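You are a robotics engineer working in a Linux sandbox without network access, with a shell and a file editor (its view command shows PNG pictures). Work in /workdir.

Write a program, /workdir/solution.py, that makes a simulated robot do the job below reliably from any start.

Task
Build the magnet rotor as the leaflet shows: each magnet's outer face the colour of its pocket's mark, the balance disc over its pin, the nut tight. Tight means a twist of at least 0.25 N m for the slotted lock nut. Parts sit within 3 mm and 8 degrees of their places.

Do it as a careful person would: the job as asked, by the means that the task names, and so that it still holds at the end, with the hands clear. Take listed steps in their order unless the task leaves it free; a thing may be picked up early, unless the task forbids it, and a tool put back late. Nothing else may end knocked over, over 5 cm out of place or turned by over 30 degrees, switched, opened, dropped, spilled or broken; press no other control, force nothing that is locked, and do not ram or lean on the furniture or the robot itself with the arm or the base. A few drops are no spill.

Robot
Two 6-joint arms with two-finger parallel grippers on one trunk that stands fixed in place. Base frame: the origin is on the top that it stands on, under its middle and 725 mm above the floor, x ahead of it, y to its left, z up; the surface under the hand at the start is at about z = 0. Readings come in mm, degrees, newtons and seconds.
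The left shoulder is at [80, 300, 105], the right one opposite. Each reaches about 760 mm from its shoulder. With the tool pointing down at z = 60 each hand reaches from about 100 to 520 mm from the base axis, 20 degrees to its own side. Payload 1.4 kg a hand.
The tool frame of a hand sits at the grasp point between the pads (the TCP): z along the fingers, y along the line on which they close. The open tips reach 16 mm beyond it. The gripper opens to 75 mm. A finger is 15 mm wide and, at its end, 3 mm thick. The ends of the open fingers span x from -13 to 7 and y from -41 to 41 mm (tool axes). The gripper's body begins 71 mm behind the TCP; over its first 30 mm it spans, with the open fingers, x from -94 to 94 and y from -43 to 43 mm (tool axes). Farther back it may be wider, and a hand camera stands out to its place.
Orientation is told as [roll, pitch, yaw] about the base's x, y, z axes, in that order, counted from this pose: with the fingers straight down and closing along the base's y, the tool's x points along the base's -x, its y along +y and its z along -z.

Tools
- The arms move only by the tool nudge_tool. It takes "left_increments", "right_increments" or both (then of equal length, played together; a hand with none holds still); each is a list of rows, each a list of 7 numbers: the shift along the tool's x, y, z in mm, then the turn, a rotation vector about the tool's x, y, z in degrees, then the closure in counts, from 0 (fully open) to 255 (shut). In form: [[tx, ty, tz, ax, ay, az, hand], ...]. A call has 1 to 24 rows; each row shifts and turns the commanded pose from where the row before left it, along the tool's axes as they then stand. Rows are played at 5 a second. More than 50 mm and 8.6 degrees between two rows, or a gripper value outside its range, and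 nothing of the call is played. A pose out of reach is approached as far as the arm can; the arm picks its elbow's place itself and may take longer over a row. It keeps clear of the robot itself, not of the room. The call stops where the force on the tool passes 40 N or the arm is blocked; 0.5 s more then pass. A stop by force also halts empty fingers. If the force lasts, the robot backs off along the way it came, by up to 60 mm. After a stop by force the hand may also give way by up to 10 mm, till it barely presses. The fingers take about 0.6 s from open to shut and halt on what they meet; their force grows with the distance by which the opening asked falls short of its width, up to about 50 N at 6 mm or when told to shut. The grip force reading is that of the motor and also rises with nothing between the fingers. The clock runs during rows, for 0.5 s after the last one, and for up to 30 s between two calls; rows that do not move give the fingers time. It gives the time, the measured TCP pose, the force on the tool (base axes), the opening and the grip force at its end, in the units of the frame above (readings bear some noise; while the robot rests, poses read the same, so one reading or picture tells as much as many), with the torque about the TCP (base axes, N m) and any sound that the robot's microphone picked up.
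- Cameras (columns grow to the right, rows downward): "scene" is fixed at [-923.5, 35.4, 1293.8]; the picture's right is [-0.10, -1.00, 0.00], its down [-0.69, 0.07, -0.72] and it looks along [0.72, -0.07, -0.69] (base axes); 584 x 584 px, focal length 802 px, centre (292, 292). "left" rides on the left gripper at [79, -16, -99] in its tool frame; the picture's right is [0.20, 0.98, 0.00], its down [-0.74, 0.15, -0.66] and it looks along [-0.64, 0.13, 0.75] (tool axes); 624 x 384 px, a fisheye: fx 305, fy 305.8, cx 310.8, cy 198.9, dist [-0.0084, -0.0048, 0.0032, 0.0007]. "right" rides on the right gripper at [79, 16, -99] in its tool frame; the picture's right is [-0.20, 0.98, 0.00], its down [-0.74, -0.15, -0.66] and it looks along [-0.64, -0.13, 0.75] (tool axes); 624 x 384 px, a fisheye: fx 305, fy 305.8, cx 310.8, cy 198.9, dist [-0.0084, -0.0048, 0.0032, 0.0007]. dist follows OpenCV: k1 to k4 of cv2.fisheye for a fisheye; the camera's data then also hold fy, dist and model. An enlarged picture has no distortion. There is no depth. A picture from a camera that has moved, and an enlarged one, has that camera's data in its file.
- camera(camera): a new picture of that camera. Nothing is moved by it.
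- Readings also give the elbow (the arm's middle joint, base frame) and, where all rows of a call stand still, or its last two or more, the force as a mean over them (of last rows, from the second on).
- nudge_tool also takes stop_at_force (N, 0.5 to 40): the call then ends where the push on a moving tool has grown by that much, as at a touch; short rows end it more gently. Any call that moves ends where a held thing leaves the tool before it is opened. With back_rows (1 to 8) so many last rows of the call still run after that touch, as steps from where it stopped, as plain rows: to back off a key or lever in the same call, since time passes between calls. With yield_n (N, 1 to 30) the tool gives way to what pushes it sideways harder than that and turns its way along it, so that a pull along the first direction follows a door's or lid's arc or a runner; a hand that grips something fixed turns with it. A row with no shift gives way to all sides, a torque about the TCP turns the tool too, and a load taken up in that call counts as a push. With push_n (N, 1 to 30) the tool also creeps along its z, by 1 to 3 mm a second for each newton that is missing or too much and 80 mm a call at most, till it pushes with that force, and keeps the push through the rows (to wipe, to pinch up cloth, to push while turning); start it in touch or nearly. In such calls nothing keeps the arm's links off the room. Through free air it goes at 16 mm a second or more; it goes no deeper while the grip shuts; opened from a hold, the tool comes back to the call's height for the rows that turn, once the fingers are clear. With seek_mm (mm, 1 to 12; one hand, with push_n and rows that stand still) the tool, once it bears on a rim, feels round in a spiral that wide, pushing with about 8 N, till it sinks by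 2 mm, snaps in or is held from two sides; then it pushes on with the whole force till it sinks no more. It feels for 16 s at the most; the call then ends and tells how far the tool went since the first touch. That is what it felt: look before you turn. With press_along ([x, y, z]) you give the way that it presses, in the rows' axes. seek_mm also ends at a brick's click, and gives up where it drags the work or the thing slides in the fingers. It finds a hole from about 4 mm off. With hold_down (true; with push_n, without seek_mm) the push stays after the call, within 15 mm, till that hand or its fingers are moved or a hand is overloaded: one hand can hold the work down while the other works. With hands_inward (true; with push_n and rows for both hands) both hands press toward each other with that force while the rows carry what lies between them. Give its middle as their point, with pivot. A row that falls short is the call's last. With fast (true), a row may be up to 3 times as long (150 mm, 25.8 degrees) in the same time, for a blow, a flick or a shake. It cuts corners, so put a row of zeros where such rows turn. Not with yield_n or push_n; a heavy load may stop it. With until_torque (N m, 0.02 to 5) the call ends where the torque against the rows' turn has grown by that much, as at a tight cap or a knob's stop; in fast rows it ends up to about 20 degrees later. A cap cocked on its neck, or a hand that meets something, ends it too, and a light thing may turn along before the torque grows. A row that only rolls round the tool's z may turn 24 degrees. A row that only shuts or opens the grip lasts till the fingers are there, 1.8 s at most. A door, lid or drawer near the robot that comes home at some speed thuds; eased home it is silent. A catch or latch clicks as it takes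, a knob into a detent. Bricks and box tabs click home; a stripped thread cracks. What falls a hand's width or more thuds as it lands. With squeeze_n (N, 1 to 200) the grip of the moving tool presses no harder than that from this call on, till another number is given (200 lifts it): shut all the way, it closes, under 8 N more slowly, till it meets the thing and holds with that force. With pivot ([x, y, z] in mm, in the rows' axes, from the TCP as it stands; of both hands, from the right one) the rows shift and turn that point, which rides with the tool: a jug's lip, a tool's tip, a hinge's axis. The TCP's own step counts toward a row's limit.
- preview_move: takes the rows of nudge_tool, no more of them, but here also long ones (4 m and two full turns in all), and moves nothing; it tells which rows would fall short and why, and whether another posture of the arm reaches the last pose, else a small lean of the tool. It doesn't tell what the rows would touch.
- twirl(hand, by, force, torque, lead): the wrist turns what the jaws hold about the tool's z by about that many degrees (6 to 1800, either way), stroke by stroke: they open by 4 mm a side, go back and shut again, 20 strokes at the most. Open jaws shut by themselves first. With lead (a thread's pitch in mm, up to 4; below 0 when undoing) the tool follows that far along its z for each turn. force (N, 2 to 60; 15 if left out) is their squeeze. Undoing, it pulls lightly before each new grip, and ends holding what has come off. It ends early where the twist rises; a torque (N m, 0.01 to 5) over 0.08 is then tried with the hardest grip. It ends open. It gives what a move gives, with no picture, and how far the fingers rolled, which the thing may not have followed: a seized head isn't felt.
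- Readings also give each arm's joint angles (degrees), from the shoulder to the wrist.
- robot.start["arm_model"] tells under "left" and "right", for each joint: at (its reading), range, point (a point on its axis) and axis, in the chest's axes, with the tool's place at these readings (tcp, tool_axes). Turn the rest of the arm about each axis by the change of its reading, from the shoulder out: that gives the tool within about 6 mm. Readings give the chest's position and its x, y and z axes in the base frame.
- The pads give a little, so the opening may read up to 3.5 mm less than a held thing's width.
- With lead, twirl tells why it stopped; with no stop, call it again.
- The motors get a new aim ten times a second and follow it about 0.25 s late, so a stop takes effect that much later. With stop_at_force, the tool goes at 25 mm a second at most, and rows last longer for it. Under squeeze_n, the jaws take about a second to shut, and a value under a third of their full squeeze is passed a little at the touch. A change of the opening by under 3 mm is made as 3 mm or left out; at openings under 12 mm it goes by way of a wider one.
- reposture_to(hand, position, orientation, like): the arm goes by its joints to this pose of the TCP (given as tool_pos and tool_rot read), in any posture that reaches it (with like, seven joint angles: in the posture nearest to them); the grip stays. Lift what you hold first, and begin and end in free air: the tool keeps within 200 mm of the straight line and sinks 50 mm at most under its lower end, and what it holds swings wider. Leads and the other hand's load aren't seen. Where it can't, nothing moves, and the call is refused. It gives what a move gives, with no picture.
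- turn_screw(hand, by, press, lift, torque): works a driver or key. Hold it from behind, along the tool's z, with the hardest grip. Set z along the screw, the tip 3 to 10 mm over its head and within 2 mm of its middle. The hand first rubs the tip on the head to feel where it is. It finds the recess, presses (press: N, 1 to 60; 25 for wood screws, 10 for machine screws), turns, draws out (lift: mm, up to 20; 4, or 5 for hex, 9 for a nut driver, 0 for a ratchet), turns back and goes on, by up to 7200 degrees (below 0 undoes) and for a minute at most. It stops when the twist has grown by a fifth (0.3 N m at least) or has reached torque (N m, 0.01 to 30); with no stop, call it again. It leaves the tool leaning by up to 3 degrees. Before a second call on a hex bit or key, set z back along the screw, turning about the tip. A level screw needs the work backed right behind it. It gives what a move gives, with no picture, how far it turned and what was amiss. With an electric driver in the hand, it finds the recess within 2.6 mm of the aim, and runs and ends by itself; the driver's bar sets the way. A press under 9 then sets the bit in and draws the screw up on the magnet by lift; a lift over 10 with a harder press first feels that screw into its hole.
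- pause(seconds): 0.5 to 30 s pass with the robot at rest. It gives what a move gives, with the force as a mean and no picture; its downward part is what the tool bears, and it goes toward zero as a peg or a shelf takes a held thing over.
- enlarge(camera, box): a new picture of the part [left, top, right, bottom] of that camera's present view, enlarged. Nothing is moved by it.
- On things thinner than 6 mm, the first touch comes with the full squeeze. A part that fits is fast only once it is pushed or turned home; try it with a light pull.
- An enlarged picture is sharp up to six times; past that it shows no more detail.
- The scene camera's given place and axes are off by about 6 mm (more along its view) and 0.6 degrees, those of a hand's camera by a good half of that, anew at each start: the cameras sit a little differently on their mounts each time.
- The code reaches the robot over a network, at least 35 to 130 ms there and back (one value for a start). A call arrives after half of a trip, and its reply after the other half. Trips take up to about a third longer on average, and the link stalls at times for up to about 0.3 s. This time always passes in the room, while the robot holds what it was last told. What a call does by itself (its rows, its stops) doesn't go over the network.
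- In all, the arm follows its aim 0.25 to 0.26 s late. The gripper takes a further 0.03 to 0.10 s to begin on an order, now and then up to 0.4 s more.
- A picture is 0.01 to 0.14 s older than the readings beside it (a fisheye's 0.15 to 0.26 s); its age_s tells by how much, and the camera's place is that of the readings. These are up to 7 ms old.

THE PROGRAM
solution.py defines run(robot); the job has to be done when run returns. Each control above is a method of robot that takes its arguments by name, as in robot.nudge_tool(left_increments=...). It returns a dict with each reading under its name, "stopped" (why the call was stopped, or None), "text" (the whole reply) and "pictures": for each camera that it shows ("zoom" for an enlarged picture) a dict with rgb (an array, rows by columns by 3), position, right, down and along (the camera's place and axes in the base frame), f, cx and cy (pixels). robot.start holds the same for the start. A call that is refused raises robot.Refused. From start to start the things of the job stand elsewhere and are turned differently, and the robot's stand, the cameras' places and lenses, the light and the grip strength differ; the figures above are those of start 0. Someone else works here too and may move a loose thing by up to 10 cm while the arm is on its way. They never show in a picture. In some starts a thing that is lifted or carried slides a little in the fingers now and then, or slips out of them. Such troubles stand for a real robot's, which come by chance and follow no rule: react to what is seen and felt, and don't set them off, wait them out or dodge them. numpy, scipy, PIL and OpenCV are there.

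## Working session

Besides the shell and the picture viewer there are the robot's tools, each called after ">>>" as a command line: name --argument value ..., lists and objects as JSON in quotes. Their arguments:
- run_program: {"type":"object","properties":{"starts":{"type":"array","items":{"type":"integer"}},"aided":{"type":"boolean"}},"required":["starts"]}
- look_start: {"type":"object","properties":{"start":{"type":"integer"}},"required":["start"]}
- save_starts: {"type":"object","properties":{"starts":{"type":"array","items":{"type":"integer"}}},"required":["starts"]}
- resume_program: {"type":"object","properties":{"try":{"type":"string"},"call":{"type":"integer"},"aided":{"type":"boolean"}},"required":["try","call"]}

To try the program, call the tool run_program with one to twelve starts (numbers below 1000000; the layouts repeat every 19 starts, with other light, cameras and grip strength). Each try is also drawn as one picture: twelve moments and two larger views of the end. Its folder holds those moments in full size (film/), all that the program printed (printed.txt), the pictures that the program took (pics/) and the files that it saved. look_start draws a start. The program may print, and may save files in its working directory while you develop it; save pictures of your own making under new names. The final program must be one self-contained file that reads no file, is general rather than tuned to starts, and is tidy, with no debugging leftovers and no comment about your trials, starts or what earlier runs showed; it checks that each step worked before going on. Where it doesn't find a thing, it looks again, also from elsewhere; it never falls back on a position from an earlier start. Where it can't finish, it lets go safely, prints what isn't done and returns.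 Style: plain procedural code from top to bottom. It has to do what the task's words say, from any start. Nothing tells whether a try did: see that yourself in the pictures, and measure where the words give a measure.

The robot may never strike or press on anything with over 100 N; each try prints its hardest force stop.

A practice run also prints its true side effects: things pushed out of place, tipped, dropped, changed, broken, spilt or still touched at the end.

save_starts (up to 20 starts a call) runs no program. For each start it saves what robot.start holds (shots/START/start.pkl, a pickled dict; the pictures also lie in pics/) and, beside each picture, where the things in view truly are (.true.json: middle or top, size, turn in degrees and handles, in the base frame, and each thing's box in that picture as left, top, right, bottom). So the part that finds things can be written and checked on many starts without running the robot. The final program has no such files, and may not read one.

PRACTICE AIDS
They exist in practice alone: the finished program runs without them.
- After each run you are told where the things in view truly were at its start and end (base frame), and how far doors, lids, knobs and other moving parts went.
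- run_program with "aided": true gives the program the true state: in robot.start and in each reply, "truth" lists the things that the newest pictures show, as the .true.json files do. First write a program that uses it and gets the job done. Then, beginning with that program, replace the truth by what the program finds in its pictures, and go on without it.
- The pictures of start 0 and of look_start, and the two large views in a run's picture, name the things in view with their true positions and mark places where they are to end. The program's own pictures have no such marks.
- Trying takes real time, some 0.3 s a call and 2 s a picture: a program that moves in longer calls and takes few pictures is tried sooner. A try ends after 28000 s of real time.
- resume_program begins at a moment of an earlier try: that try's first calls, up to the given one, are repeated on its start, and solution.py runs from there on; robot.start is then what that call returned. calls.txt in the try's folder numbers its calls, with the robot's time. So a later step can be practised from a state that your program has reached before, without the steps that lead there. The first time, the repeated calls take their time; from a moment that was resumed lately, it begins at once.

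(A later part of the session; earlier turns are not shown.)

```bash
cd /workdir; cat parts/p1_geom.py parts/p2_motion.py
```

```text
"""Builds the magnet rotor: red-marked pockets, blue-marked pockets, balance disc, lock nut.

Lengths are in mm and angles in degrees. A pose is a 4 x 4 matrix in the base frame.
The arms' readings are only roughly true, so every part is measured with the hand's own
camera, by fitting its edges, right before it is gripped or set down.
"""
import itertools

import cv2
import numpy as np
from numpy.linalg import inv, norm
from scipy.optimize import least_squares, linear_sum_assignment
from scipy.spatial import ConvexHull
from scipy.spatial.transform import Rotation

# The robot.
DOWN = np.diag([-1.0, 1.0, -1.0])            # tool axes with the fingers straight down
SHOULDER = np.array([20.0, 0.0, 105.0])      # from the foot of an arm
UPPER_ARM = np.array([0.0, 0.0, 264.0])
FOREARM = np.array([245.0, 0.0, 60.0])
WRIST_DROP = np.array([0.0, 0.0, -74.0])
WRIST = np.array([-44.0, 0.0, -166.3])       # where the last two axes meet, in the tool frame
LOW = np.array([-140.0, -86.0, 16.0, -87.0, -85.0, -116.0])
HIGH = np.array([140.0, 116.0, 172.0, 87.0, 85.0, 116.0])
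FRICTION = np.array([0.2, 0.5, 0.65, 0.5, 0.65, 0.35])   # degrees by which a joint trails its command
STIFFNESS = np.array([80.0, 80.0, 80.0, 10.0, 10.0, 10.0])   # N m to the radian
ROW_GRAIN = np.repeat([0.1, 0.01], 3)        # the robot takes a row's shift and turn no finer than this
TUCKED = np.array([0.0, -35.0, 100.0, 82.0, 0.0, 0.0])
PARKED = np.array([0.0, -25.0, 75.0, 84.0, 0.0, 0.0])    # the hand is above everything
OPEN = 75.0
HOVER = 45.0
TIP_CORNERS = np.array([[6.5, 0.0, 16.0], [-5.0, 0.0, 16.0]])
FINGER = [(5, 1.5, 14, 2), (-3.5, 1.5, 14, 2), (4, 2.3, 5, 3.5), (-10, 2.3, 5, 3.5), (2.5, 3.5, -7, 5),
          (-19, 3.5, -7, 5), (0, 7, -22, 8), (-15, 7, -22, 8), (-29, 7, -22, 8), (-4, 12, -40, 13),
          (-24, 12, -40, 13), (-46, 10, -40, 13), (-6, 15, -58, 18), (-35, 15, -58, 18), (-62, 10, -55, 16),
          (-85, 10, -55, 16)]                # spheres: x, distance outside the pad, z, radius
PALM = [[-22, -24, -82, 24], [-22, 24, -82, 24], [-74, -24, -82, 24], [-74, 24, -82, 24], [-44, 0, -120, 42]]
LINK_RADIUS = 48.0
# The room kept round the trunk and round an arm's foot: half sizes, corner radius, bottom and top.
TRUNK = [(0, 0, 58, -50, 55), (0, 0, 46, -50, 900)]
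FOOT = [(0, 75, 43, -50, 58), (0, 0, 67, -50, 135), (0, 0, 55, -50, 250)]

# The parts. Each has its frame in the middle of its underside, the core in that of its top face.
CORE_TOP = 99.0
SHAFT_TOP = 52.0                             # above the core's top, as are the next three
NUT_CATCH = 24.0                             # where the thread takes hold of the nut
PIN_TOP = 10.0
HUB_TOP = 18.0
POCKET_RADIUS = 44.0
PIN_RADIUS = 29.0
MAGNET = np.array([8.0, 26.0, 45.0])         # the red face looks along +x
HOLDER_TOP = 19.0
SLOT_FLOOR = 4.5
PLATE_TOP = 5.0
NUT_HEIGHT = 13.0
PITCH = 1.5
FIRM_TWIST = 0.35                            # N m: the 0.25 asked for, and what the joints' friction may add
RELEASE_DEPTH = 22.0                         # from this deep in its pocket a magnet slides home


class Record:
    """A plain bundle of named values."""

    def __init__(self, **values):
        vars(self).update(values)


class Trouble(Exception):
    """An attempt that has failed."""


# ---------------------------------------------------------------- geometry

def turn(axis, degrees):
    """Rotation matrices about x, y or z (axis 0, 1 or 2)."""
    angle = np.radians(degrees)
    i, j = (axis + 1) % 3, (axis + 2) % 3
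    R = np.zeros(np.shape(angle) + (3, 3))
    R[..., axis, axis] = 1
    R[..., i, i] = R[..., j, j] = np.cos(angle)
    R[..., j, i] = np.sin(angle)
    R[..., i, j] = -np.sin(angle)
    return R


def frame(position=(0, 0, 0), R=np.eye(3)):
    T = np.zeros(np.shape(R)[:-2] + (4, 4))
    T[..., :3, :3], T[..., :3, 3], T[..., 3, 3] = R, position, 1
    return T


def flat(position, yaw=0.0):
    return frame(position, turn(2, yaw))


def carry(T, points):
    return np.asarray(points) @ T[:3, :3].T + T[:3, 3]


def shifted(T, by):
    return frame(T[..., :3, 3] + by, T[..., :3, :3])


def raised(T, height):
    return shifted(T, [0, 0, height])


def spun(T, point, yaw):
    """T turned about the upright through one of its points."""
    pivot = carry(T, point)
    return flat(pivot, yaw) @ frame(-pivot) @ T


def step_pose(step):
    """The pose for a shift and a rotation vector, six numbers in all; or many such."""
    return frame(step[..., :3], Rotation.from_rotvec(step[..., 3:], degrees=True).as_matrix())


def step_between(A, B):
    """The shift and the rotation vector that lead from A to B, in A's axes."""
    D = inv(A) @ B
    return np.r_[D[:3, 3], Rotation.from_matrix(D[:3, :3]).as_rotvec(degrees=True)]


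def blend(A, B, share):
    return A @ step_pose(share * step_between(A, B))


def heading(vector):
    return np.degrees(np.arctan2(vector[1], vector[0]))


def wrap(degrees):
    return (degrees + 180) % 360 - 180


def angle_between(a, b):
    return np.degrees(np.arccos(np.clip(a @ b / norm(a) / norm(b), -1, 1)))


def apart(a, b):
    """Distance on the bench between two points or poses."""
    a, b = (p[:2, 3] if np.ndim(p) == 2 else np.asarray(p)[:2] for p in (a, b))
    return norm(a - b)


def ring(radius, z, count, start=0.0):
    angle = np.radians(start + np.arange(count) * 360 / count)
    return np.column_stack([radius * np.cos(angle), radius * np.sin(angle), np.full(count, float(z))])


def leaning(yaw, lean):
    """Tool axes with the fingers pointing down and, by the lean, towards the yaw."""
    return turn(2, yaw) @ turn(1, -lean) @ DOWN


# ---------------------------------------------------------------- kinematics

def links(arm, q):
    """Elbow, end of the forearm and tool pose for one set of joint angles or for many."""
    q = np.moveaxis(np.asarray(q, float), -1, 0)
    swing = turn(2, q[0])
    pitch = swing @ turn(1, q[1] + q[2] + q[3] - 180)
    elbow = arm.foot + swing @ SHOULDER + swing @ turn(1, q[1]) @ UPPER_ARM
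    forearm_end = elbow + swing @ turn(1, q[1] + q[2] - 90) @ FOREARM
    R = pitch @ turn(0, q[4]) @ turn(2, q[5]) @ DOWN
    return elbow, forearm_end, frame(forearm_end + pitch @ WRIST_DROP - R @ WRIST, R)


def joints(arm, T):
    """Joint angles for one tool pose or for many; out of reach the elbow comes out straight."""
    wrist = T[..., :3, 3] + T[..., :3, :3] @ WRIST - arm.foot
    swing = np.arctan2(wrist[..., 1], wrist[..., 0])
    M = turn(2, -np.degrees(swing)) @ T[..., :3, :3] @ DOWN
    pitch = np.arctan2(M[..., 0, 2], M[..., 2, 2])
    out = np.hypot(wrist[..., 0], wrist[..., 1]) - SHOULDER[0] - WRIST_DROP[2] * np.sin(pitch)
    up = wrist[..., 2] - SHOULDER[2] - WRIST_DROP[2] * np.cos(pitch)
    a, b, span = norm(UPPER_ARM), norm(FOREARM), np.hypot(out, up)
    shoulder = np.arctan2(out, up) - np.arccos(np.clip((span**2 + a**2 - b**2) / (2 * span * a), -1, 1))
    elbow = np.arccos(np.clip((span**2 - a**2 - b**2) / (2 * a * b), -1, 1)) + np.arctan2(FOREARM[2], FOREARM[0])
    return np.degrees(np.stack([swing, shoulder, elbow, pitch + np.pi - shoulder - elbow,
                                -np.arcsin(np.clip(M[..., 1, 2], -1, 1)),
                                np.arctan2(M[..., 1, 0], M[..., 1, 1])], -1))


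def true_pose(arm, q, errors=None):
    """Where the tool truly is at these readings of the joints."""
    errors = arm.errors if errors is None else errors
    return links(arm, q + errors[:6])[2] @ frame(errors[6:])


def joints_for(arm, T):
    """The readings of the joints at which the tool truly is at T."""
    return joints(arm, T @ frame(-arm.errors[6:])) - arm.errors[:6]


def tool(arm):
    return true_pose(arm, joints(arm, arm.reading))


def slack(arm, poses):
    """Degrees left to the nearest joint limit; below zero where a pose is out of reach."""
    T = np.asarray(poses) @ frame(-arm.errors[6:])
    q = joints(arm, T)
    read = q - arm.errors[:6]
    bend = (np.minimum(q, read)[..., 2] - 24) / 3
    return np.minimum(np.minimum(read - LOW, HIGH - read).min(-1), bend)


# ---------------------------------------------------------------- clearance

def hand_spheres(arm, opening):
    """Spheres that fill the hand, as x, y, z and radius in the tool frame."""
    fingers = [[x, side * (opening / 2 + out), z, radius] for x, out, z, radius in FINGER for side in (-1, 1)]
    camera = [[79, arm.mount[1, 3], -99, 18], [45, 0.7 * arm.mount[1, 3], -105, 12], [15, 0, -110, 14]]
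    return np.array(fingers + camera + PALM, float)


def link_spheres(arm, q):
    """Centres of spheres of LINK_RADIUS along the links, and the tool poses."""
    elbow, forearm_end, T = links(arm, q)
    shoulder = arm.foot + turn(2, q[..., 0]) @ SHOULDER
    wrist = T[..., :3, 3] + T[..., :3, :3] @ WRIST
    outward = (turn(2, q[..., 0]) @ turn(1, q[..., 1:4].sum(-1) - 180))[..., 0]
    centres = [shoulder + s * (elbow - shoulder) for s in (0.4, 0.7, 1.0)]
    centres += [elbow + s * (forearm_end - elbow) for s in (0.25, 0.5, 0.75, 1.0)]
    return np.stack(centres + [wrist, wrist + 60 * outward], -2), T


def blocks_of(thing):
    """Upright rounded boxes round a thing: x, y, yaw, half sizes, corner radius, bottom, top."""
    T = thing.pose
    if T[2, 2] < 0.98:
        top = carry(T, thing.kind.hull)[:, 2].max()
        return [[*carry(T, thing.kind.middle)[:2], 0, 0, 0, thing.kind.radius, -50, top]]
    return [[*carry(T, [x, y, 0])[:2], heading(T[:3, 0]), half_x, half_y, radius, -50, T[2, 3] + top]
            for x, y, half_x, half_y, radius, top in thing.kind.blocks]


def obstacles(cell, arm, spare):
    """Blocks round all that an arm may hit; the other arm is parked whenever this one moves."""
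    other = cell.arms[arm is cell.arms[0]]
    centres, T = link_spheres(other, other.parked)
    spheres = [(centre, LINK_RADIUS) for centre in centres]
    spheres += [(centre, 70) for centre in carry(T, [[-20, 0, -30], [-50, 0, -90], [50, 0, -99]])]
    rows = [[x, y, 0, 0, 0, radius, z - radius, z + radius] for (x, y, z), radius in spheres]
    rows += [[0, 0, 0, *size] for size in TRUNK] + [[*other.foot[:2], 0, *size] for size in FOOT]
    for thing in cell.things + cell.scenery:
        if thing is not spare and thing is not arm.load:
            rows += blocks_of(thing)
    return rows


def gaps(points, blocks):
    """Distance from each point to the nearest block or to the bench."""
    x, y, z = np.moveaxis(np.asarray(points, np.float32), -1, 0)
    least = z.copy()
    for bx, by, yaw, half_x, half_y, radius, bottom, top in np.array(blocks, np.float32):
        cos, sin = np.cos(np.radians(yaw)), np.sin(np.radians(yaw))
        u, v = abs((x - bx) * cos + (y - by) * sin) - half_x, abs((y - by) * cos - (x - bx) * sin) - half_y
        side = np.hypot(u.clip(0), v.clip(0)) + np.maximum(u, v).clip(max=0) - radius
        level = np.maximum(z - top, bottom - z)
        least = np.minimum(least, np.hypot(side.clip(0), level.clip(0)) + np.maximum(side, level).clip(max=0))
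    return least


def clearance(cell, arm, q, opening, spare=None, fine=False):
    """The smallest gap round the arm at each set of true joint angles.

    Fine work brings the fingertips close to things on purpose, so there their gaps count for more.
    """
    blocks = obstacles(cell, arm, spare)
    centres, T = link_spheres(arm, q)
    spheres = hand_spheres(arm, opening)
    if arm.load is not None and not fine:
        points = carry(arm.hold, arm.load.kind.hull)
        spheres = np.vstack([spheres, np.column_stack([points, np.zeros(len(points))])])
    points = np.einsum("nij,sj->nsi", T[:, :3, :3], spheres[:, :3]) + T[:, None, :3, 3]
    hand = gaps(points, blocks + [[*arm.foot[:2], 0, *size] for size in FOOT]) - spheres[:, 3]
    if fine:
        hand *= np.clip(25 / spheres[:, 3], 1, 10)
    return np.minimum(hand.min(1), gaps(centres, blocks).min(1) - LINK_RADIUS)


def comfort(cell, arm, poses, opening, rise=0.0, spare=None):
    """How easily the arm works at each tool pose and above it; below zero where it cannot."""
    score = np.minimum(4 * np.minimum(slack(arm, poses), slack(arm, raised(poses, rise))) - 8, 25)
    for height in {0.0, rise}:
        fit = score > 0
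        if fit.any():
            q = joints(arm, raised(poses[fit], height))
            score[fit] = np.minimum(score[fit], clearance(cell, arm, q, opening, spare, fine=True))
    return score


def within_reach(cell, arm, T):
    q = joints(arm, T[None])
    return slack(arm, T) > 0 and clearance(cell, arm, q, arm.width, fine=True)[0] > -2


# ---------------------------------------------------------------- moving

def listen(cell, reply):
    for arm in cell.arms:
        roll, pitch, yaw = reply[arm.name + "_tool_rot"]
        arm.reading = frame(reply[arm.name + "_tool_pos"], turn(2, yaw) @ turn(1, pitch) @ turn(0, roll) @ DOWN)
        arm.width = reply[arm.name + "_width"]
        arm.moment = np.array(reply[arm.name + "_moment"])


def play(cell, arm, path, rest=0, **options):
    """Command these sets of joint readings, one a row. Tells whether the arm got through them."""
    poses = list(links(arm, np.reshape(path, (-1, 6)))[2])
    poses += [poses[-1] if poses else arm.command] * rest
    closure = int(round(255 * (1 - arm.opening / OPEN)))
    for first in range(0, len(poses), 24):
        rows, command = [], arm.command
        for T in poses[first:first + 24]:
            step = (step_between(command, T) / ROW_GRAIN).round() * ROW_GRAIN
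            rows.append([*step.tolist(), closure])
            command = command @ step_pose(step)
        reply = cell.robot.nudge_tool(**{arm.name + "_increments": rows}, **options)
        listen(cell, reply)
        cut_short = bool(reply["stopped"]) or "out of reach" in reply["text"]
        arm.command = arm.reading if cut_short else command
        if arm.load is not None and arm.width < arm.grasp.width - 5:
            lose_load(cell, arm)
        if cut_short:
            return False
    return True


def lose_load(cell, arm):
    thing, arm.load, arm.sag = arm.load, None, arm.bare_sag
    mislay(cell, thing, tool(arm) @ arm.hold)
    raise Trouble(f"the {thing.kind.name} slipped out of the fingers")


def mislay(cell, thing, T):
    """Put a thing, last known to be near T, on the list of those to look for."""
    cell.things = [other for other in cell.things if thing not in (other, other.holder)]
    thing.pose, thing.holder, thing.sighting = T, None, None
    cell.missing.append(thing)


def paced(arm, corners, millimetres, degrees):
    """Joint angles along the straight lines between these, spaced by the tool's travel."""
    path = []
    for a, b in zip(corners, corners[1:]):
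        T = links(arm, np.linspace(a, b, 13))[2]
        steps = np.array([step_between(A, B) for A, B in zip(T, T[1:])])
        count = 12 * max(norm(steps[:, :3], axis=1).max() / millimetres, norm(steps[:, 3:], axis=1).max() / degrees)
        path += list(np.linspace(a, b, int(np.ceil(count)) + 1)[1:])
    return np.reshape(path, (-1, 6))


def swing(cell, arm, corners, millimetres=35.0, degrees=8.0, rest=1, **options):
    """Move by the joints through these readings."""
    aims, last = [joints(arm, arm.command)], joints(arm, arm.reading)
    for q in corners:
        lag = np.where(abs(q - last) > 0.15, FRICTION * np.sign(q - last), arm.lag)
        if (lag != arm.lag).any():
            aims.append(last + arm.sag + lag + 0.1 * (q - last))
        aims.append(q + arm.sag + lag)
        last, arm.lag = q, lag
    return play(cell, arm, paced(arm, aims, millimetres, degrees), rest, **options)


def glide(cell, arm, T, millimetres=10.0, rest=0, **options):
    """Move straight to a true tool pose."""
    start = tool(arm)
    shares = np.linspace(0, 1, 2 + int(norm(T[:3, 3] - start[:3, 3]) / 25))[1:]
    return swing(cell, arm, [joints_for(arm, blend(start, T, s)) for s in shares], millimetres, 5.0, rest, **options)


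def float_to(cell, arm, T, millimetres=10.0):
    """Glide through free air, learn from the miss how the arm sags, and make up for it."""
    goal = joints_for(arm, T)
    for _ in range(3):
        moving = abs(goal - joints(arm, arm.reading)) > 0.6
        glide(cell, arm, T, millimetres, rest=1)
        short = goal - joints(arm, arm.reading)
        say('float', step_between(T, tool(arm)), short * 10, moving * 1)
        if apart(T, tool(arm)) < 2.5 and abs(T[2, 3] - tool(arm)[2, 3]) < 2.5:
            return
        arm.sag += 0.8 * short.clip(-2.5, 2.5) * moving


def settle(cell, arm, T, tolerance, point=(0, 0, 0), tries=6):
    """Work against the joints' friction until a point of the tool frame lies where it would at T."""
    goal = joints_for(arm, T)
    for _ in range(tries):
        miss = (carry(T, point) - carry(tool(arm), point)) * [1, 1, 0.7]
        if norm(miss) < tolerance and norm(step_between(tool(arm), T)[3:]) < 1.5:
            return True
        short = goal - joints(arm, arm.reading)
        pull = np.sign(short) * (joints(arm, arm.command) - joints(arm, arm.reading) - arm.sag)
        pull = np.where(abs(short) > 0.1, np.clip(pull, 0.6 * FRICTION, 3 * FRICTION), pull)
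        arm.lag = np.sign(short) * pull
        play(cell, arm, paced(arm, [joints(arm, arm.command), goal + arm.sag + arm.lag], 20, 7), rest=1)
    return False


def rated_way(cell, arm, corners):
    """A way through these joint readings, with its smallest gap and a cost for all that it passes closely.

    The wrist must also stay off the upright through the arm's foot, where the robot would lose its way.
    """
    path = np.vstack([np.linspace(a, b, 2 + int(abs(b - a).max())) for a, b in zip(corners, corners[1:])])
    wrist = links(arm, path * [0, 1, 1, 1, 1, 1])[2] @ np.r_[WRIST, 1]
    gap = np.minimum(clearance(cell, arm, path + arm.errors[:6], arm.opening), wrist[:, 0] - arm.foot[0] - 55)
    return Record(corners=corners, least=gap.min(), tight=(gap < 25).sum(), cost=((25 - gap).clip(0)**3).sum())


def route(cell, arm, goal):
    """Joint readings through which the arm gets to the goal: as low a way as stays well clear.

    Where no plain arch will do, the corners of the best one are shifted by trial and error.
    """
    start, ways = joints(arm, arm.reading), []
    wanted = min(25.0, clearance(cell, arm, np.array([start, goal]) + arm.errors[:6], arm.opening).min() - 1)
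    for shares in sorted(itertools.product((0, 0.08, 0.2, 0.4, 0.7, 1), repeat=2), key=sum):
        arch = [q + share * np.r_[0, (PARKED - q)[1:5], 0] for q, share in zip((start, goal), shares)]
        ways.append(rated_way(cell, arm, [start, *arch, goal]))
        if ways[-1].least >= wanted and ways[-1].tight <= 8:
            return ways[-1].corners[1:]
    best = min(ways, key=lambda way: way.cost)
    for scatter in (3, 6, 12) * 100:
        if best.least < min(wanted, 15):
            arch = cell.chance.normal(best.corners[1:3], scatter).clip(LOW + [3, 3, 14, 3, 3, 3], HIGH - 3)
            best = min(best, rated_way(cell, arm, [start, *arch, goal]), key=lambda way: way.cost)
    if best.least < min(wanted, 5):
        raise Trouble(f"the {arm.name} arm finds no clear way")
    return best.corners[1:]


def travel(cell, arm, goal, opening=None):
    """Go through free air to these joint readings, and learn by how much the arm sags there."""
    if goal is not arm.parked:
        park(cell, cell.arms[arm is cell.arms[0]])
    arm.opening = arm.opening if opening is None else opening
    for _ in range(2):
        through = swing(cell, arm, route(cell, arm, goal), 35.0 if arm.load is None else 28.0, rest=2)
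        trail = joints(arm, arm.command) - joints(arm, arm.reading) - arm.sag
        say('travel', arm.name, goal, trail / FRICTION, arm.sag * 10)
        if not through or abs(trail).max() > 8:
            arm.command = arm.reading
            raise Trouble(f"the {arm.name} arm was stopped on its way")
        arm.lag = np.where(abs(trail) > 0.5 * FRICTION, FRICTION * np.sign(trail), arm.lag)
        excess = trail - trail.clip(-1.3 * FRICTION, 1.3 * FRICTION)
        arm.sag += excess
        if abs(excess).max() < 1:
            return


def set_opening(cell, arm, opening, **options):
    arm.opening = min(opening, OPEN)
    play(cell, arm, [], rest=3, **options)


def park(cell, arm):
    if abs(joints(arm, arm.reading) - arm.parked).max() > 5:
        travel(cell, arm, arm.parked)
```

```bash
cd /workdir; cat parts/p3_models.py; sed -n 1,230p parts/p4_vision.py
```

```text
# ---------------------------------------------------------------- the parts' shapes
# An edge model has a row for each sample: its point, the edge's direction, the way to its
# inner side, the normal of the face that shows it, and how the colour changes inwards.

RED, BLUE, DARK, BRIGHT, ANY = np.array([[0, 1, 0, 0], [0, 0, 1, 0], [-1, 0, 0, 0], [1, 0, 0, 0], [0, 0, 0, 0]], float)
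UP = np.array([0.0, 0.0, 1.0])


def line(a, b, inward, facing, colour, spacing=2.5):
    a, b = np.array(a, float), np.array(b, float)
    count = int(norm(b - a) / spacing + 0.5)
    points = a + np.outer((np.arange(count) + 0.5) / max(count, 1), b - a)
    return np.hstack([points, np.tile(np.r_[(b - a) / norm(b - a), inward, facing, colour], (count, 1))])


def panel(corners, colour):
    """The edges of a flat face whose corners run anticlockwise."""
    corners = np.array(corners, float)
    facing = np.cross(corners[1] - corners[0], corners[2] - corners[1])
    facing /= norm(facing)
    return np.vstack([line(a, b, np.cross(facing, b - a) / norm(b - a), facing, colour)
                      for a, b in zip(corners, np.roll(corners, -1, 0))])


def circle(radius, z, count, colour=ANY, foot=False):
    """A level circle: the rim of a top face, or the foot of a round wall."""
    out, up = ring(1, 0, count), np.tile(UP, (count, 1))
    sides = [up, out] if foot else [-out, up]
    return np.hstack([ring(radius, z, count), np.cross(up, out), *sides, np.tile(colour, (count, 1))])


def outline(eye, corners, colour=ANY, spacing=2.5):
    """The silhouette of a convex body as seen from the eye."""
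    middle = corners.mean(0)
    axes = np.linalg.svd([middle - eye])[2]
    seen = (corners - eye) @ axes.T
    rim = corners[ConvexHull(seen[:, 1:] / seen[:, :1]).vertices]
    lines = []
    for a, b in zip(rim, np.roll(rim, -1, 0)):
        inward = np.cross(eye - a, b - a)
        inward *= np.sign(inward @ (middle - a)) / norm(inward)
        lines.append(line(a, b, inward, (eye - a) / norm(eye - a), colour, spacing))
    return np.vstack(lines)


def placed(edges, T):
    directions = edges[:, 3:12].reshape(-1, 3, 3) @ T[:3, :3].T
    return np.hstack([carry(T, edges[:, :3]), directions.reshape(-1, 9), edges[:, 12:]])


def box(size, bevel=0.0, foot=(0, 0, 0)):
    signs = np.array(list(itertools.product((-1, 1), repeat=3)))
    corners = np.vstack([signs * (np.array(size) / 2 - bevel * (1 - axis)) for axis in np.eye(3)])
    return np.unique(corners, axis=0) + foot + size[2] / 2 * UP


def drum(radius, bottom, top, count=24):
    return np.vstack([ring(radius, bottom, count), ring(radius, top, count)])


def in_sight(points, eye, bodies, margin):
    """Which points none of these convex bodies, grown by the margin, hides from the eye."""
    clear = np.ones(points.shape[:-1], bool)
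    for body in bodies:
        planes = np.unique(ConvexHull(body).equations.round(5), axis=0)
        start = planes[:, :3] @ eye + planes[:, 3] - margin
        rate = (points - eye) @ planes[:, :3].T + 1e-9
        enter = np.where(rate < 0, -start / rate, 0).max(-1)
        clear &= enter >= np.where(rate > 0, -start / rate, 1).min(-1).clip(max=1)
    return clear


def unhidden(edges, eye, bodies, margin):
    return edges[in_sight(edges[:, :3], eye, bodies, margin)]


def finger_edges(width):
    lines = []
    for side in (-1, 1):
        for a, b, inward in (((6, 0, 15.7), (-3.5, 0, 15.7), (0, 0, -1)),
                             ((-6.62, 0, 13), (-19.68, 0, -2), (1, 0, 0)),
                             ((6.7, 1.4, 16), (6.7, 3, 16), (0, 0, -1)),
                             ((7, 3.08, 13), (7, 6.81, -8), (0, -side, 0))):
            a, b = ((x, side * (width / 2 + out), z) for x, out, z in (a, b))
            lines.append(line(a, b, inward, (0.6, 0, -0.8), DARK, 0.7 if a[2] == 16 else 2.0))
    return np.vstack(lines)


def finger_bodies(width):
    levels = [[(7, 3, 16), (-5, 3, 16), (7, 7, -10), (-27, 6, -10)],
              [(7, 7, -10), (-27, 6, -10), (7, 34, -62), (-72, 30, -62)]]
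    return [np.array([(x, side * (width / 2 + t), z) for x, out, z in level for t in (0, out)])
            for level in levels for side in (-1, 1)]


def core_edges(eye):
    parts = [circle(55, -0.6, 60), circle(8.1, SHAFT_TOP, 20)]
    for index in range(8):
        colour = BLUE if index % 2 else RED
        top = panel([(49.56, -8.18, 0), (54.11, -8.18, 0), (54.11, 8.18, 0), (49.56, 8.18, 0)], colour)
        side = panel([(55.3, -7.35, -17.1), (55.3, 7.35, -17.1), (55.3, 7.35, -1.3), (55.3, -7.35, -1.3)], colour)
        parts.append(placed(np.vstack([top, side]), flat((0, 0, 0), 45 * index)))
    return unhidden(np.vstack(parts), eye, [drum(11, 0, SHAFT_TOP - 2, 10)], 0)


def magnet_edges(eye):
    """The silhouette with the colour that shows just inside it, and the seam where the red half meets the blue one."""
    edges, corners = outline(eye, box(MAGNET, 0.6), spacing=1.5), box(MAGNET)
    rays = edges[:, :3] + edges[:, 6:9] - eye + 1e-9
    entry = np.minimum((corners.min(0) - eye) / rays, (corners.max(0) - eye) / rays).max(1, keepdims=True)
    edges[:, 12:] = np.where(eye[0] + entry * rays[:, :1] > 0, RED, BLUE)
    seams = [line((0, 13 * s, 1), (0, 13 * s, 44), (1, 0, 0), (0, s, 0), (RED - BLUE) / 2, 1.5) for s in (-1, 1)]
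    seams += [line((0, -12, z), (0, 12, z), (1, 0, 0), s * UP, (RED - BLUE) / 2, 1.5) for s, z in ((-1, 0), (1, 45))]
    return np.vstack([edges] + seams)


def magnet_skin():
    """Points all over a magnet, counted from its middle, and their normals, as long as the area round each."""
    rows = []
    for axis, side in itertools.product(np.eye(3), (-1, 1)):
        counts = np.where(axis, 1, (2, 6, 10))
        ticks = [((np.arange(count) + 0.5) / count - 0.5) * size for count, size in zip(counts, MAGNET)]
        normal = side * axis * np.prod(MAGNET / counts) / MAGNET
        rows += [np.r_[point + side * axis * MAGNET / 2, normal] for point in itertools.product(*ticks)]
    return np.hsplit(np.array(rows), 2)


def holder_edges(eye, slots=()):
    """The white block and the magnets that stand in these slots."""
    corners = np.array([(54.7, -59.7, 0), (54.7, 59.7, 0), (-54.7, 59.7, 0), (-54.7, -59.7, 0)])
    parts = [panel(corners + HOLDER_TOP * UP, BRIGHT)[::2]]
    parts += [line(a, b, UP, (a + b) / norm(a + b), ANY, 8) for a, b in zip(corners, np.roll(corners, -1, 0))]
    magnets = [box(MAGNET - 16 * UP, 0.6, slot + 16 * UP) for slot in slots]
    edges = np.vstack(parts + [outline(eye, magnet, ANY, 3) for magnet in magnets])
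    return unhidden(edges[(edges[:, 2] < 20) | (edges[:, 2] > 21.5)], eye, magnets, -0.3)


def disc_edges(eye):
    edges = np.vstack([circle(50, PLATE_TOP - 0.2, 80), circle(50, 0.2, 80, foot=True), circle(20.7, HUB_TOP, 36),
                       circle(21, PLATE_TOP, 36, foot=True), circle(12.5, HUB_TOP, 30)])
    return unhidden(edges, eye, [drum(21, PLATE_TOP, HUB_TOP, 16)], -0.5)


def nut_edges(eye):
    return np.vstack([outline(eye, drum(19, 0.2, NUT_HEIGHT - 0.2, 48), ANY, 2),
                      circle(18.8, NUT_HEIGHT, 40), circle(12.7, NUT_HEIGHT, 40)])


def either_way(T):
    """The two poses that a magnet can be said to have, the one with its z axis more upwards first."""
    return sorted([T, T @ frame(MAGNET[2] * UP, turn(0, 180))], key=lambda T: -T[2, 2])


def pocket(index, height=0.0):
    """A magnet over a pocket, in the core's frame, with the colour of the mark outwards; even pockets are red."""
    return flat((0, 0, 0), 45 * index) @ flat((POCKET_RADIUS, 0, height), 180 * (index % 2))


def kind_of(name, edges, hull, blocks, level, period, tilt_error):
    """Blocks are x, y, half sizes, corner radius and top; the period is that of its outline's turn."""
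    middle = (hull.max(0) + hull.min(0)) / 2
    return Record(name=name, edges=edges, hull=hull, blocks=blocks, level=level, period=period,
                  tilt_error=tilt_error, middle=middle, radius=norm(hull - middle, axis=1).max())


SLOTS = np.array([[x, y, SLOT_FLOOR] for x in (-24, 24) for y in (-32, 32)])
CORE = kind_of("rotor core", core_edges, np.vstack([drum(55, -18, 0), ring(10, SHAFT_TOP, 6)]),
               [(0, 0, 0, 0, 55, 0), (0, 0, 0, 0, 12, 35), (0, 0, 0, 0, 10, SHAFT_TOP), (0, 0, 0, 0, 92, -82)],
               CORE_TOP, 90, 0.2)
HOLDER = kind_of("magnet holder", holder_edges, box((110, 120, HOLDER_TOP)), [(0, 0, 55, 60, 0, HOLDER_TOP)], 0.0, 180, 0.4)
BAR = kind_of("magnet", magnet_edges, box(MAGNET), [(0, 0, 4, 13, 0, 45)], 0.0, 360, 2.0)
DISC = kind_of("balance disc", disc_edges, np.vstack([drum(50, 0, PLATE_TOP, 16), ring(21, HUB_TOP, 12)]),
               [(0, 0, 0, 0, 50, PLATE_TOP), (0, 0, 0, 0, 21, HUB_TOP)], 0.0, 0, 0.5)
NUT = kind_of("lock nut", nut_edges, drum(19, 0, NUT_HEIGHT, 12), [(0, 0, 0, 0, 19, NUT_HEIGHT)], 0.0, 0, 2.0)
LEAFLET = kind_of("leaflet", None, np.array([(x, y, z) for x in (-210, 210) for y, z in ((-96, 0), (57, 265), (96, 0))]),
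                  [(0, 9.5 * step + 10, 215, 116 - 9.5 * step, 10, 33 * step + 38) for step in range(8)], 0.0, 360, 0.5)
WALL = kind_of("wall", None, box((3000, 20, 900), 0, (0, 10, 0)), [(0, 500, 1500, 500, 15, 900)], 0.0, 360, 0.5)


# ---------------------------------------------------------------- seeing

def view_of(picture, pose, bodies=(), warmth=0.0):
    """A picture as brightness, redness, blueness and greenness, with its camera and what is in the way."""
    rgb = np.float32(picture["rgb"] * np.exp([-warmth / 2, 0, warmth / 2]))
    red, green, blue = np.moveaxis(cv2.GaussianBlur(rgb, (0, 0), 1.0), -1, 0)
    features = np.dstack([red + green + blue + 30, 4 * (red - green), 4 * (blue - red), 4 * (2 * green - red - blue)])
    return Record(rgb=rgb, features=features, pose=pose, bodies=list(bodies),
                  f=np.array([picture["f"], picture.get("fy", picture["f"])]),
                  centre=np.array([picture["cx"], picture["cy"]]) - 0.5, dist=picture.get("dist"))


def pixels(lens, local):
    """Where points in the camera's axes lie in its picture."""
    if lens.dist is None:
        return lens.centre + lens.f * local[..., :2] / np.maximum(local[..., 2:], 1)
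    off_axis = norm(local[..., :2], axis=-1, keepdims=True) + 1e-9
    angle = np.arctan2(off_axis, local[..., 2:])
    return lens.centre + lens.f * local[..., :2] / off_axis * angle * np.polyval([*lens.dist[::-1], 1], angle**2)


def project(view, points):
    return pixels(view, (points - view.pose[:3, 3]) @ view.pose[:3, :3])


def inside(view, uv):
    return ((uv > 3) & (uv < np.array(view.features.shape[1::-1]) - 4)).all(-1)


def sample(image, uv):
    grid = np.float32(uv).reshape(-1, uv.shape[-2], 2)
    values = cv2.remap(image, grid[..., 0], grid[..., 1], cv2.INTER_LINEAR, borderMode=cv2.BORDER_REPLICATE)
    return values.reshape(uv.shape[:-1] + image.shape[2:])


def scale_at(view, point):
    """Pixels to a millimetre."""
    return view.f[0] / max((point - view.pose[:3, 3]) @ view.pose[:3, 2], 30)


def hand_view(arm, picture):
    T = tool(arm)
    bodies = [carry(T, body) for body in finger_bodies(arm.width)]
    if arm.load is not None:
        bodies.append(carry(T @ arm.hold, arm.load.kind.hull))
    return view_of(picture, T @ arm.mount, bodies, arm.warmth)


def close_up(cell, arm, points, margin=0.0):
    """An enlarged picture of these points and what lies round them; None if they are out of sight."""
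    points = np.vstack([points + margin * step for step in ring(1, 0, 8)])
    uv = pixels(arm.lens, carry(inv(tool(arm) @ arm.mount), points))
    if inside(arm.lens, uv).mean() < 0.3:
        return None
    size = np.array(arm.lens.features.shape[1::-1])
    low, high = (uv.min(0) - 4).clip(0, size - 24), (uv.max(0) + 4).clip(24, size)
    reply = cell.robot.enlarge(camera=arm.name, box=[int(value) for value in (*low, *high)])
    return hand_view(arm, reply["pictures"]["zoom"])


def behind(view, bodies):
    """The same view with these bodies in the way."""
    return Record(**{**vars(view), "bodies": list(bodies)})


def core_bodies(cell):
    bodies = [drum(55.5, -62, -1, 16), drum(11, 0, SHAFT_TOP, 8)]
    return [carry(cell.core.pose, body) for body in bodies] if cell.core in cell.things else []


def screens(cell, thing):
    """The bodies that may hide a thing; a holder's top is taken a little low, for what lies on it."""
    if thing.kind is CORE:
        return [carry(rider.pose, rider.kind.hull) for rider in riders(cell, thing)]
    others = [other for other in all_of(cell, BAR) + all_of(cell, HOLDER) if thing not in (other, other.holder)]
    return core_bodies(cell) + [carry(raised(other.pose, -2 * (other.kind is HOLDER)), other.kind.hull) for other in others]


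def visible_edges(view, model, T):
    eye = view.pose[:3, 3]
    edges = unhidden(placed(model(carry(inv(T), eye)), T), eye, view.bodies, 0.8)
    sight = eye - edges[:, :3]
    facing = (sight * edges[:, 9:12]).sum(1) > 0.2 * norm(sight, axis=1)
    return placed(edges[facing & inside(view, project(view, edges[:, :3]))], inv(T))


def edge_normals(view, edges):
    """Each edge's place in the picture, and the way across it to its inner side."""
    uv = project(view, edges[:, :3])
    along, inward = (project(view, edges[:, :3] + 0.1 * edges[:, k:k + 3]) - uv for k in (3, 6))
    across = along[:, ::-1] * [-1, 1] / (norm(along, axis=1, keepdims=True) + 1e-9)
    return uv, across * np.sign((inward * across).sum(1, keepdims=True))


def contrast(change, colours, brightness):
    return np.where(colours.any(-1), (change * colours).sum(-1), norm(change, axis=-1)) / (4 * brightness)


def best_match(view, model, poses, shifts, spacing):
    """Of all these poses, each moved by each shift, the one whose edges show the most contrast."""
    reach = max(1.0, 0.6 * spacing * scale_at(view, poses[0][:3, 3]))
    features = cv2.GaussianBlur(view.features, (0, 0), 0.6 * reach)
    best, most = poses[0], -np.inf
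    for T in poses:
        edges = placed(visible_edges(view, model, T), T)
        edges = edges[::1 + len(edges) // 120]
        if len(edges) < 15:
            continue
        across = reach * edge_normals(view, edges)[1]
        uv = project(view, edges[:, :3] + shifts[:, None])
        inner, outer = sample(features, uv + across), sample(features, uv - across)
        steps = contrast(inner - outer, edges[:, 12:], (inner + outer)[..., 0] / 2)
        score = (steps.clip(-0.1, 0.1) * inside(view, uv)).mean(1)
        if score.max() > most:
            best, most = shifted(T, shifts[score.argmax()]), score.max()
    return best


def grid(spacing, *spans):
    axes = [spacing * np.arange(-int(span / spacing), int(span / spacing) + 1) for span in spans]
    return np.stack(np.meshgrid(*axes, indexing="ij"), -1).reshape(-1, len(spans))


def find_edges(view, edges, reach):
    """For each edge the nearest strong step within so many pixels: its place, normal and whether there is one."""
    uv, across = edge_normals(view, edges)
    reach = max(3, int(reach))
    offsets = np.arange(-reach - 1, reach + 2)
    profile = sample(view.features, uv[:, None] + across[:, None] * offsets[:, None])
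    steps = contrast(profile[:, 2:] - profile[:, :-2], edges[:, None, 12:], profile[..., 0].mean(1, keepdims=True))
    rows = np.arange(len(edges))
    peak = (np.minimum(steps, 0.064 + 0.2 * steps) * (1 - 0.5 * (offsets[1:-1] / reach)**2)).argmax(1)
    for _ in range(2):
        peak = peak.clip(1, 2 * reach - 1)
        peak += np.argmax([steps[rows, peak + k] for k in (-1, 0, 1)], axis=0) - 1
    found = (peak > 0) & (peak < 2 * reach)
    peak = peak.clip(1, 2 * reach - 1)
    before, top, after = (steps[rows, peak + k] for k in (-1, 0, 1))
    offset = peak - reach + np.clip(0.5 * (before - after) / np.minimum(before - 2 * top + after, -1e-9), -1, 1)
    return uv + across * offset[:, None], across, found & (top > 0.02)


def fit_edges(view, model, guess, spread, reaches=(3, 2, 1.2, 0.8), start=None):
    """The pose that lays a model on the picture's edges, and the share of its edges that are borne out.

    The spread tells how far each of the six parts of a step may well lead from the guess.
    """
    T = guess if start is None else start
    scale, prior = scale_at(view, guess[:3, 3]), np.array(spread, float)**-2
    nudges = [step_pose(0.01 * unit) for unit in np.eye(6)]
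    for reach in reaches:
        edges = visible_edges(view, model, T)
        if len(edges) < 20:
            return guess, 0.0
        seen, across, found = find_edges(view, placed(edges, T), reach * scale)

        def misses(pose):
            return ((seen - project(view, carry(pose, edges[:, :3]))) * across).sum(1) / scale

        for width in (0.5 * reach, 0.5 * reach, 0.3 * reach, 0.3 * reach):
            miss = misses(T)
            slope = np.column_stack([(miss - misses(T @ nudge)) / 0.01 for nudge in nudges])
            weighted = slope.T * found / (1 + (miss / width)**2)**2 / (2 * width)**2
            T = T @ step_pose(np.linalg.solve(weighted @ slope + np.diag(prior),
                                              weighted @ miss - prior * step_between(guess, T)))
    return T, np.mean(found & (abs(misses(T)) < max(0.5, 1 / scale)))


def colours_at(view, points):
    """1 where the picture is red, -1 where it is blue, else 0."""
    values = sample(view.features, project(view, points))
    red, blue = (values[..., channel] / (4 * values[..., 0]) for channel in (1, 2))
    return 1.0 * ((red > 0.09) & (red > -0.7 * blue)) - 1.0 * (blue > 0.09)


def painted(view, T, lowest=1.0):
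    """How well a magnet at T bears out the colours: 1 fully, -1 if they are swapped; None if it is hidden."""
    spots = [line((2 * x, -9, 45), (2 * x, 9, 45), UP, UP, ANY) for x in (-1, 1)]
    for x, y in itertools.product((-1, 1), repeat=2):
        spots.append(line((2 * x, 13 * y, lowest), (2 * x, 13 * y, 44.5), UP, (0, y, 0), ANY, 6))
        spots.append(line((4 * x, 6 * y, lowest), (4 * x, 6 * y, 44.5), UP, (x, 0, 0), ANY, 4))
    spots = visible_edges(view, lambda eye: np.vstack(spots), T)
    if len(spots) < 6:
        return None
    return np.mean(colours_at(view, carry(T, spots[:, :3])) * np.sign(spots[:, 0]))


def strange_colours(cell, view, points):
    """The picture's colours at these points, and where they tell whether an unknown magnet is there.

    They don't where a point is hidden, or in line with a known magnet, a mark, the leaflet or the wall.
    """
    eye, uv = view.pose[:3, 3], project(view, points)
    coloured = [carry(thing.pose, thing.kind.hull) for thing in all_of(cell, BAR) + cell.scenery]
    coloured += [carry(cell.core.pose @ flat((0, 0, 0), 45 * index), box((6, 16, 17), 0, (52.5, 0, -17))) for index in range(8)]
    coloured += [carry(cell.core.pose @ pocket(index, -2), box((8, 26, 2))) for index in cell.filled]
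    telling = inside(view, uv) & in_sight(points, eye, view.bodies + screens(cell, new_thing(BAR)), 1)
    return colours_at(view, points), telling & in_sight(eye + 4 * (points - eye), eye, coloured, 3)


def fit_colours(cell, space, clues):
    """The magnet that best explains the colours that a block of points shows from several sides.

    It is found by trial and error from many starts. Returns its pose, and for each side
    the area that bears it out and the area that speaks against it.
    """
    points, normals = magnet_skin()
    corner, spacing, shape = space[0, 0, 0], norm(space[1, 0, 0] - space[0, 0, 0]), np.array(space.shape[:3])
    inner = np.pad(np.ones(shape - 2, bool), 1)
    clues = [(eye, colours * inner, telling | ~inner) for eye, colours, telling in clues]

    def areas(poses):
        R, middles = poses[:, :3, :3], poses[:, :3, 3]
        places = (points @ R.transpose(0, 2, 1) + middles[:, None] - corner) / spacing
        places = np.ravel_multi_index(np.moveaxis(places.round().astype(int), -1, 0), shape, mode="clip")
        sides = []
        for eye, colours, telling in clues:
            sight = np.einsum("nij,ni->nj", R, eye - middles) / norm(eye - middles, axis=1, keepdims=True)
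            shown, colour = (sight @ normals.T).clip(0) * telling.take(places), colours.take(places)
            sides.append([(shown * (colour * points[:, 0] > 0)).sum(1), (shown * (colour == 0)).sum(1)])
        return np.array(sides).T

    votes = sum(telling * np.where(colours, 1, -1) for _, colours, telling in clues)
    poses = frame(cell.chance.choice(space[votes >= min(2, votes.max())], 1500), Rotation.random(1500, cell.chance).as_matrix())
    for count, scatter in zip(np.geomspace(800, 12, 16), np.geomspace(1, 0.06, 16)):
        steps = cell.chance.normal(0, scatter, (len(poses), 10, 6)) * np.repeat([4, 14], 3) * (np.arange(10) > 0)[:, None]
        trials = poses.repeat(10, 0) @ step_pose(steps.reshape(-1, 6))
        scores = (areas(trials).sum(2) @ [1, -0.6]).reshape(-1, 10)
```

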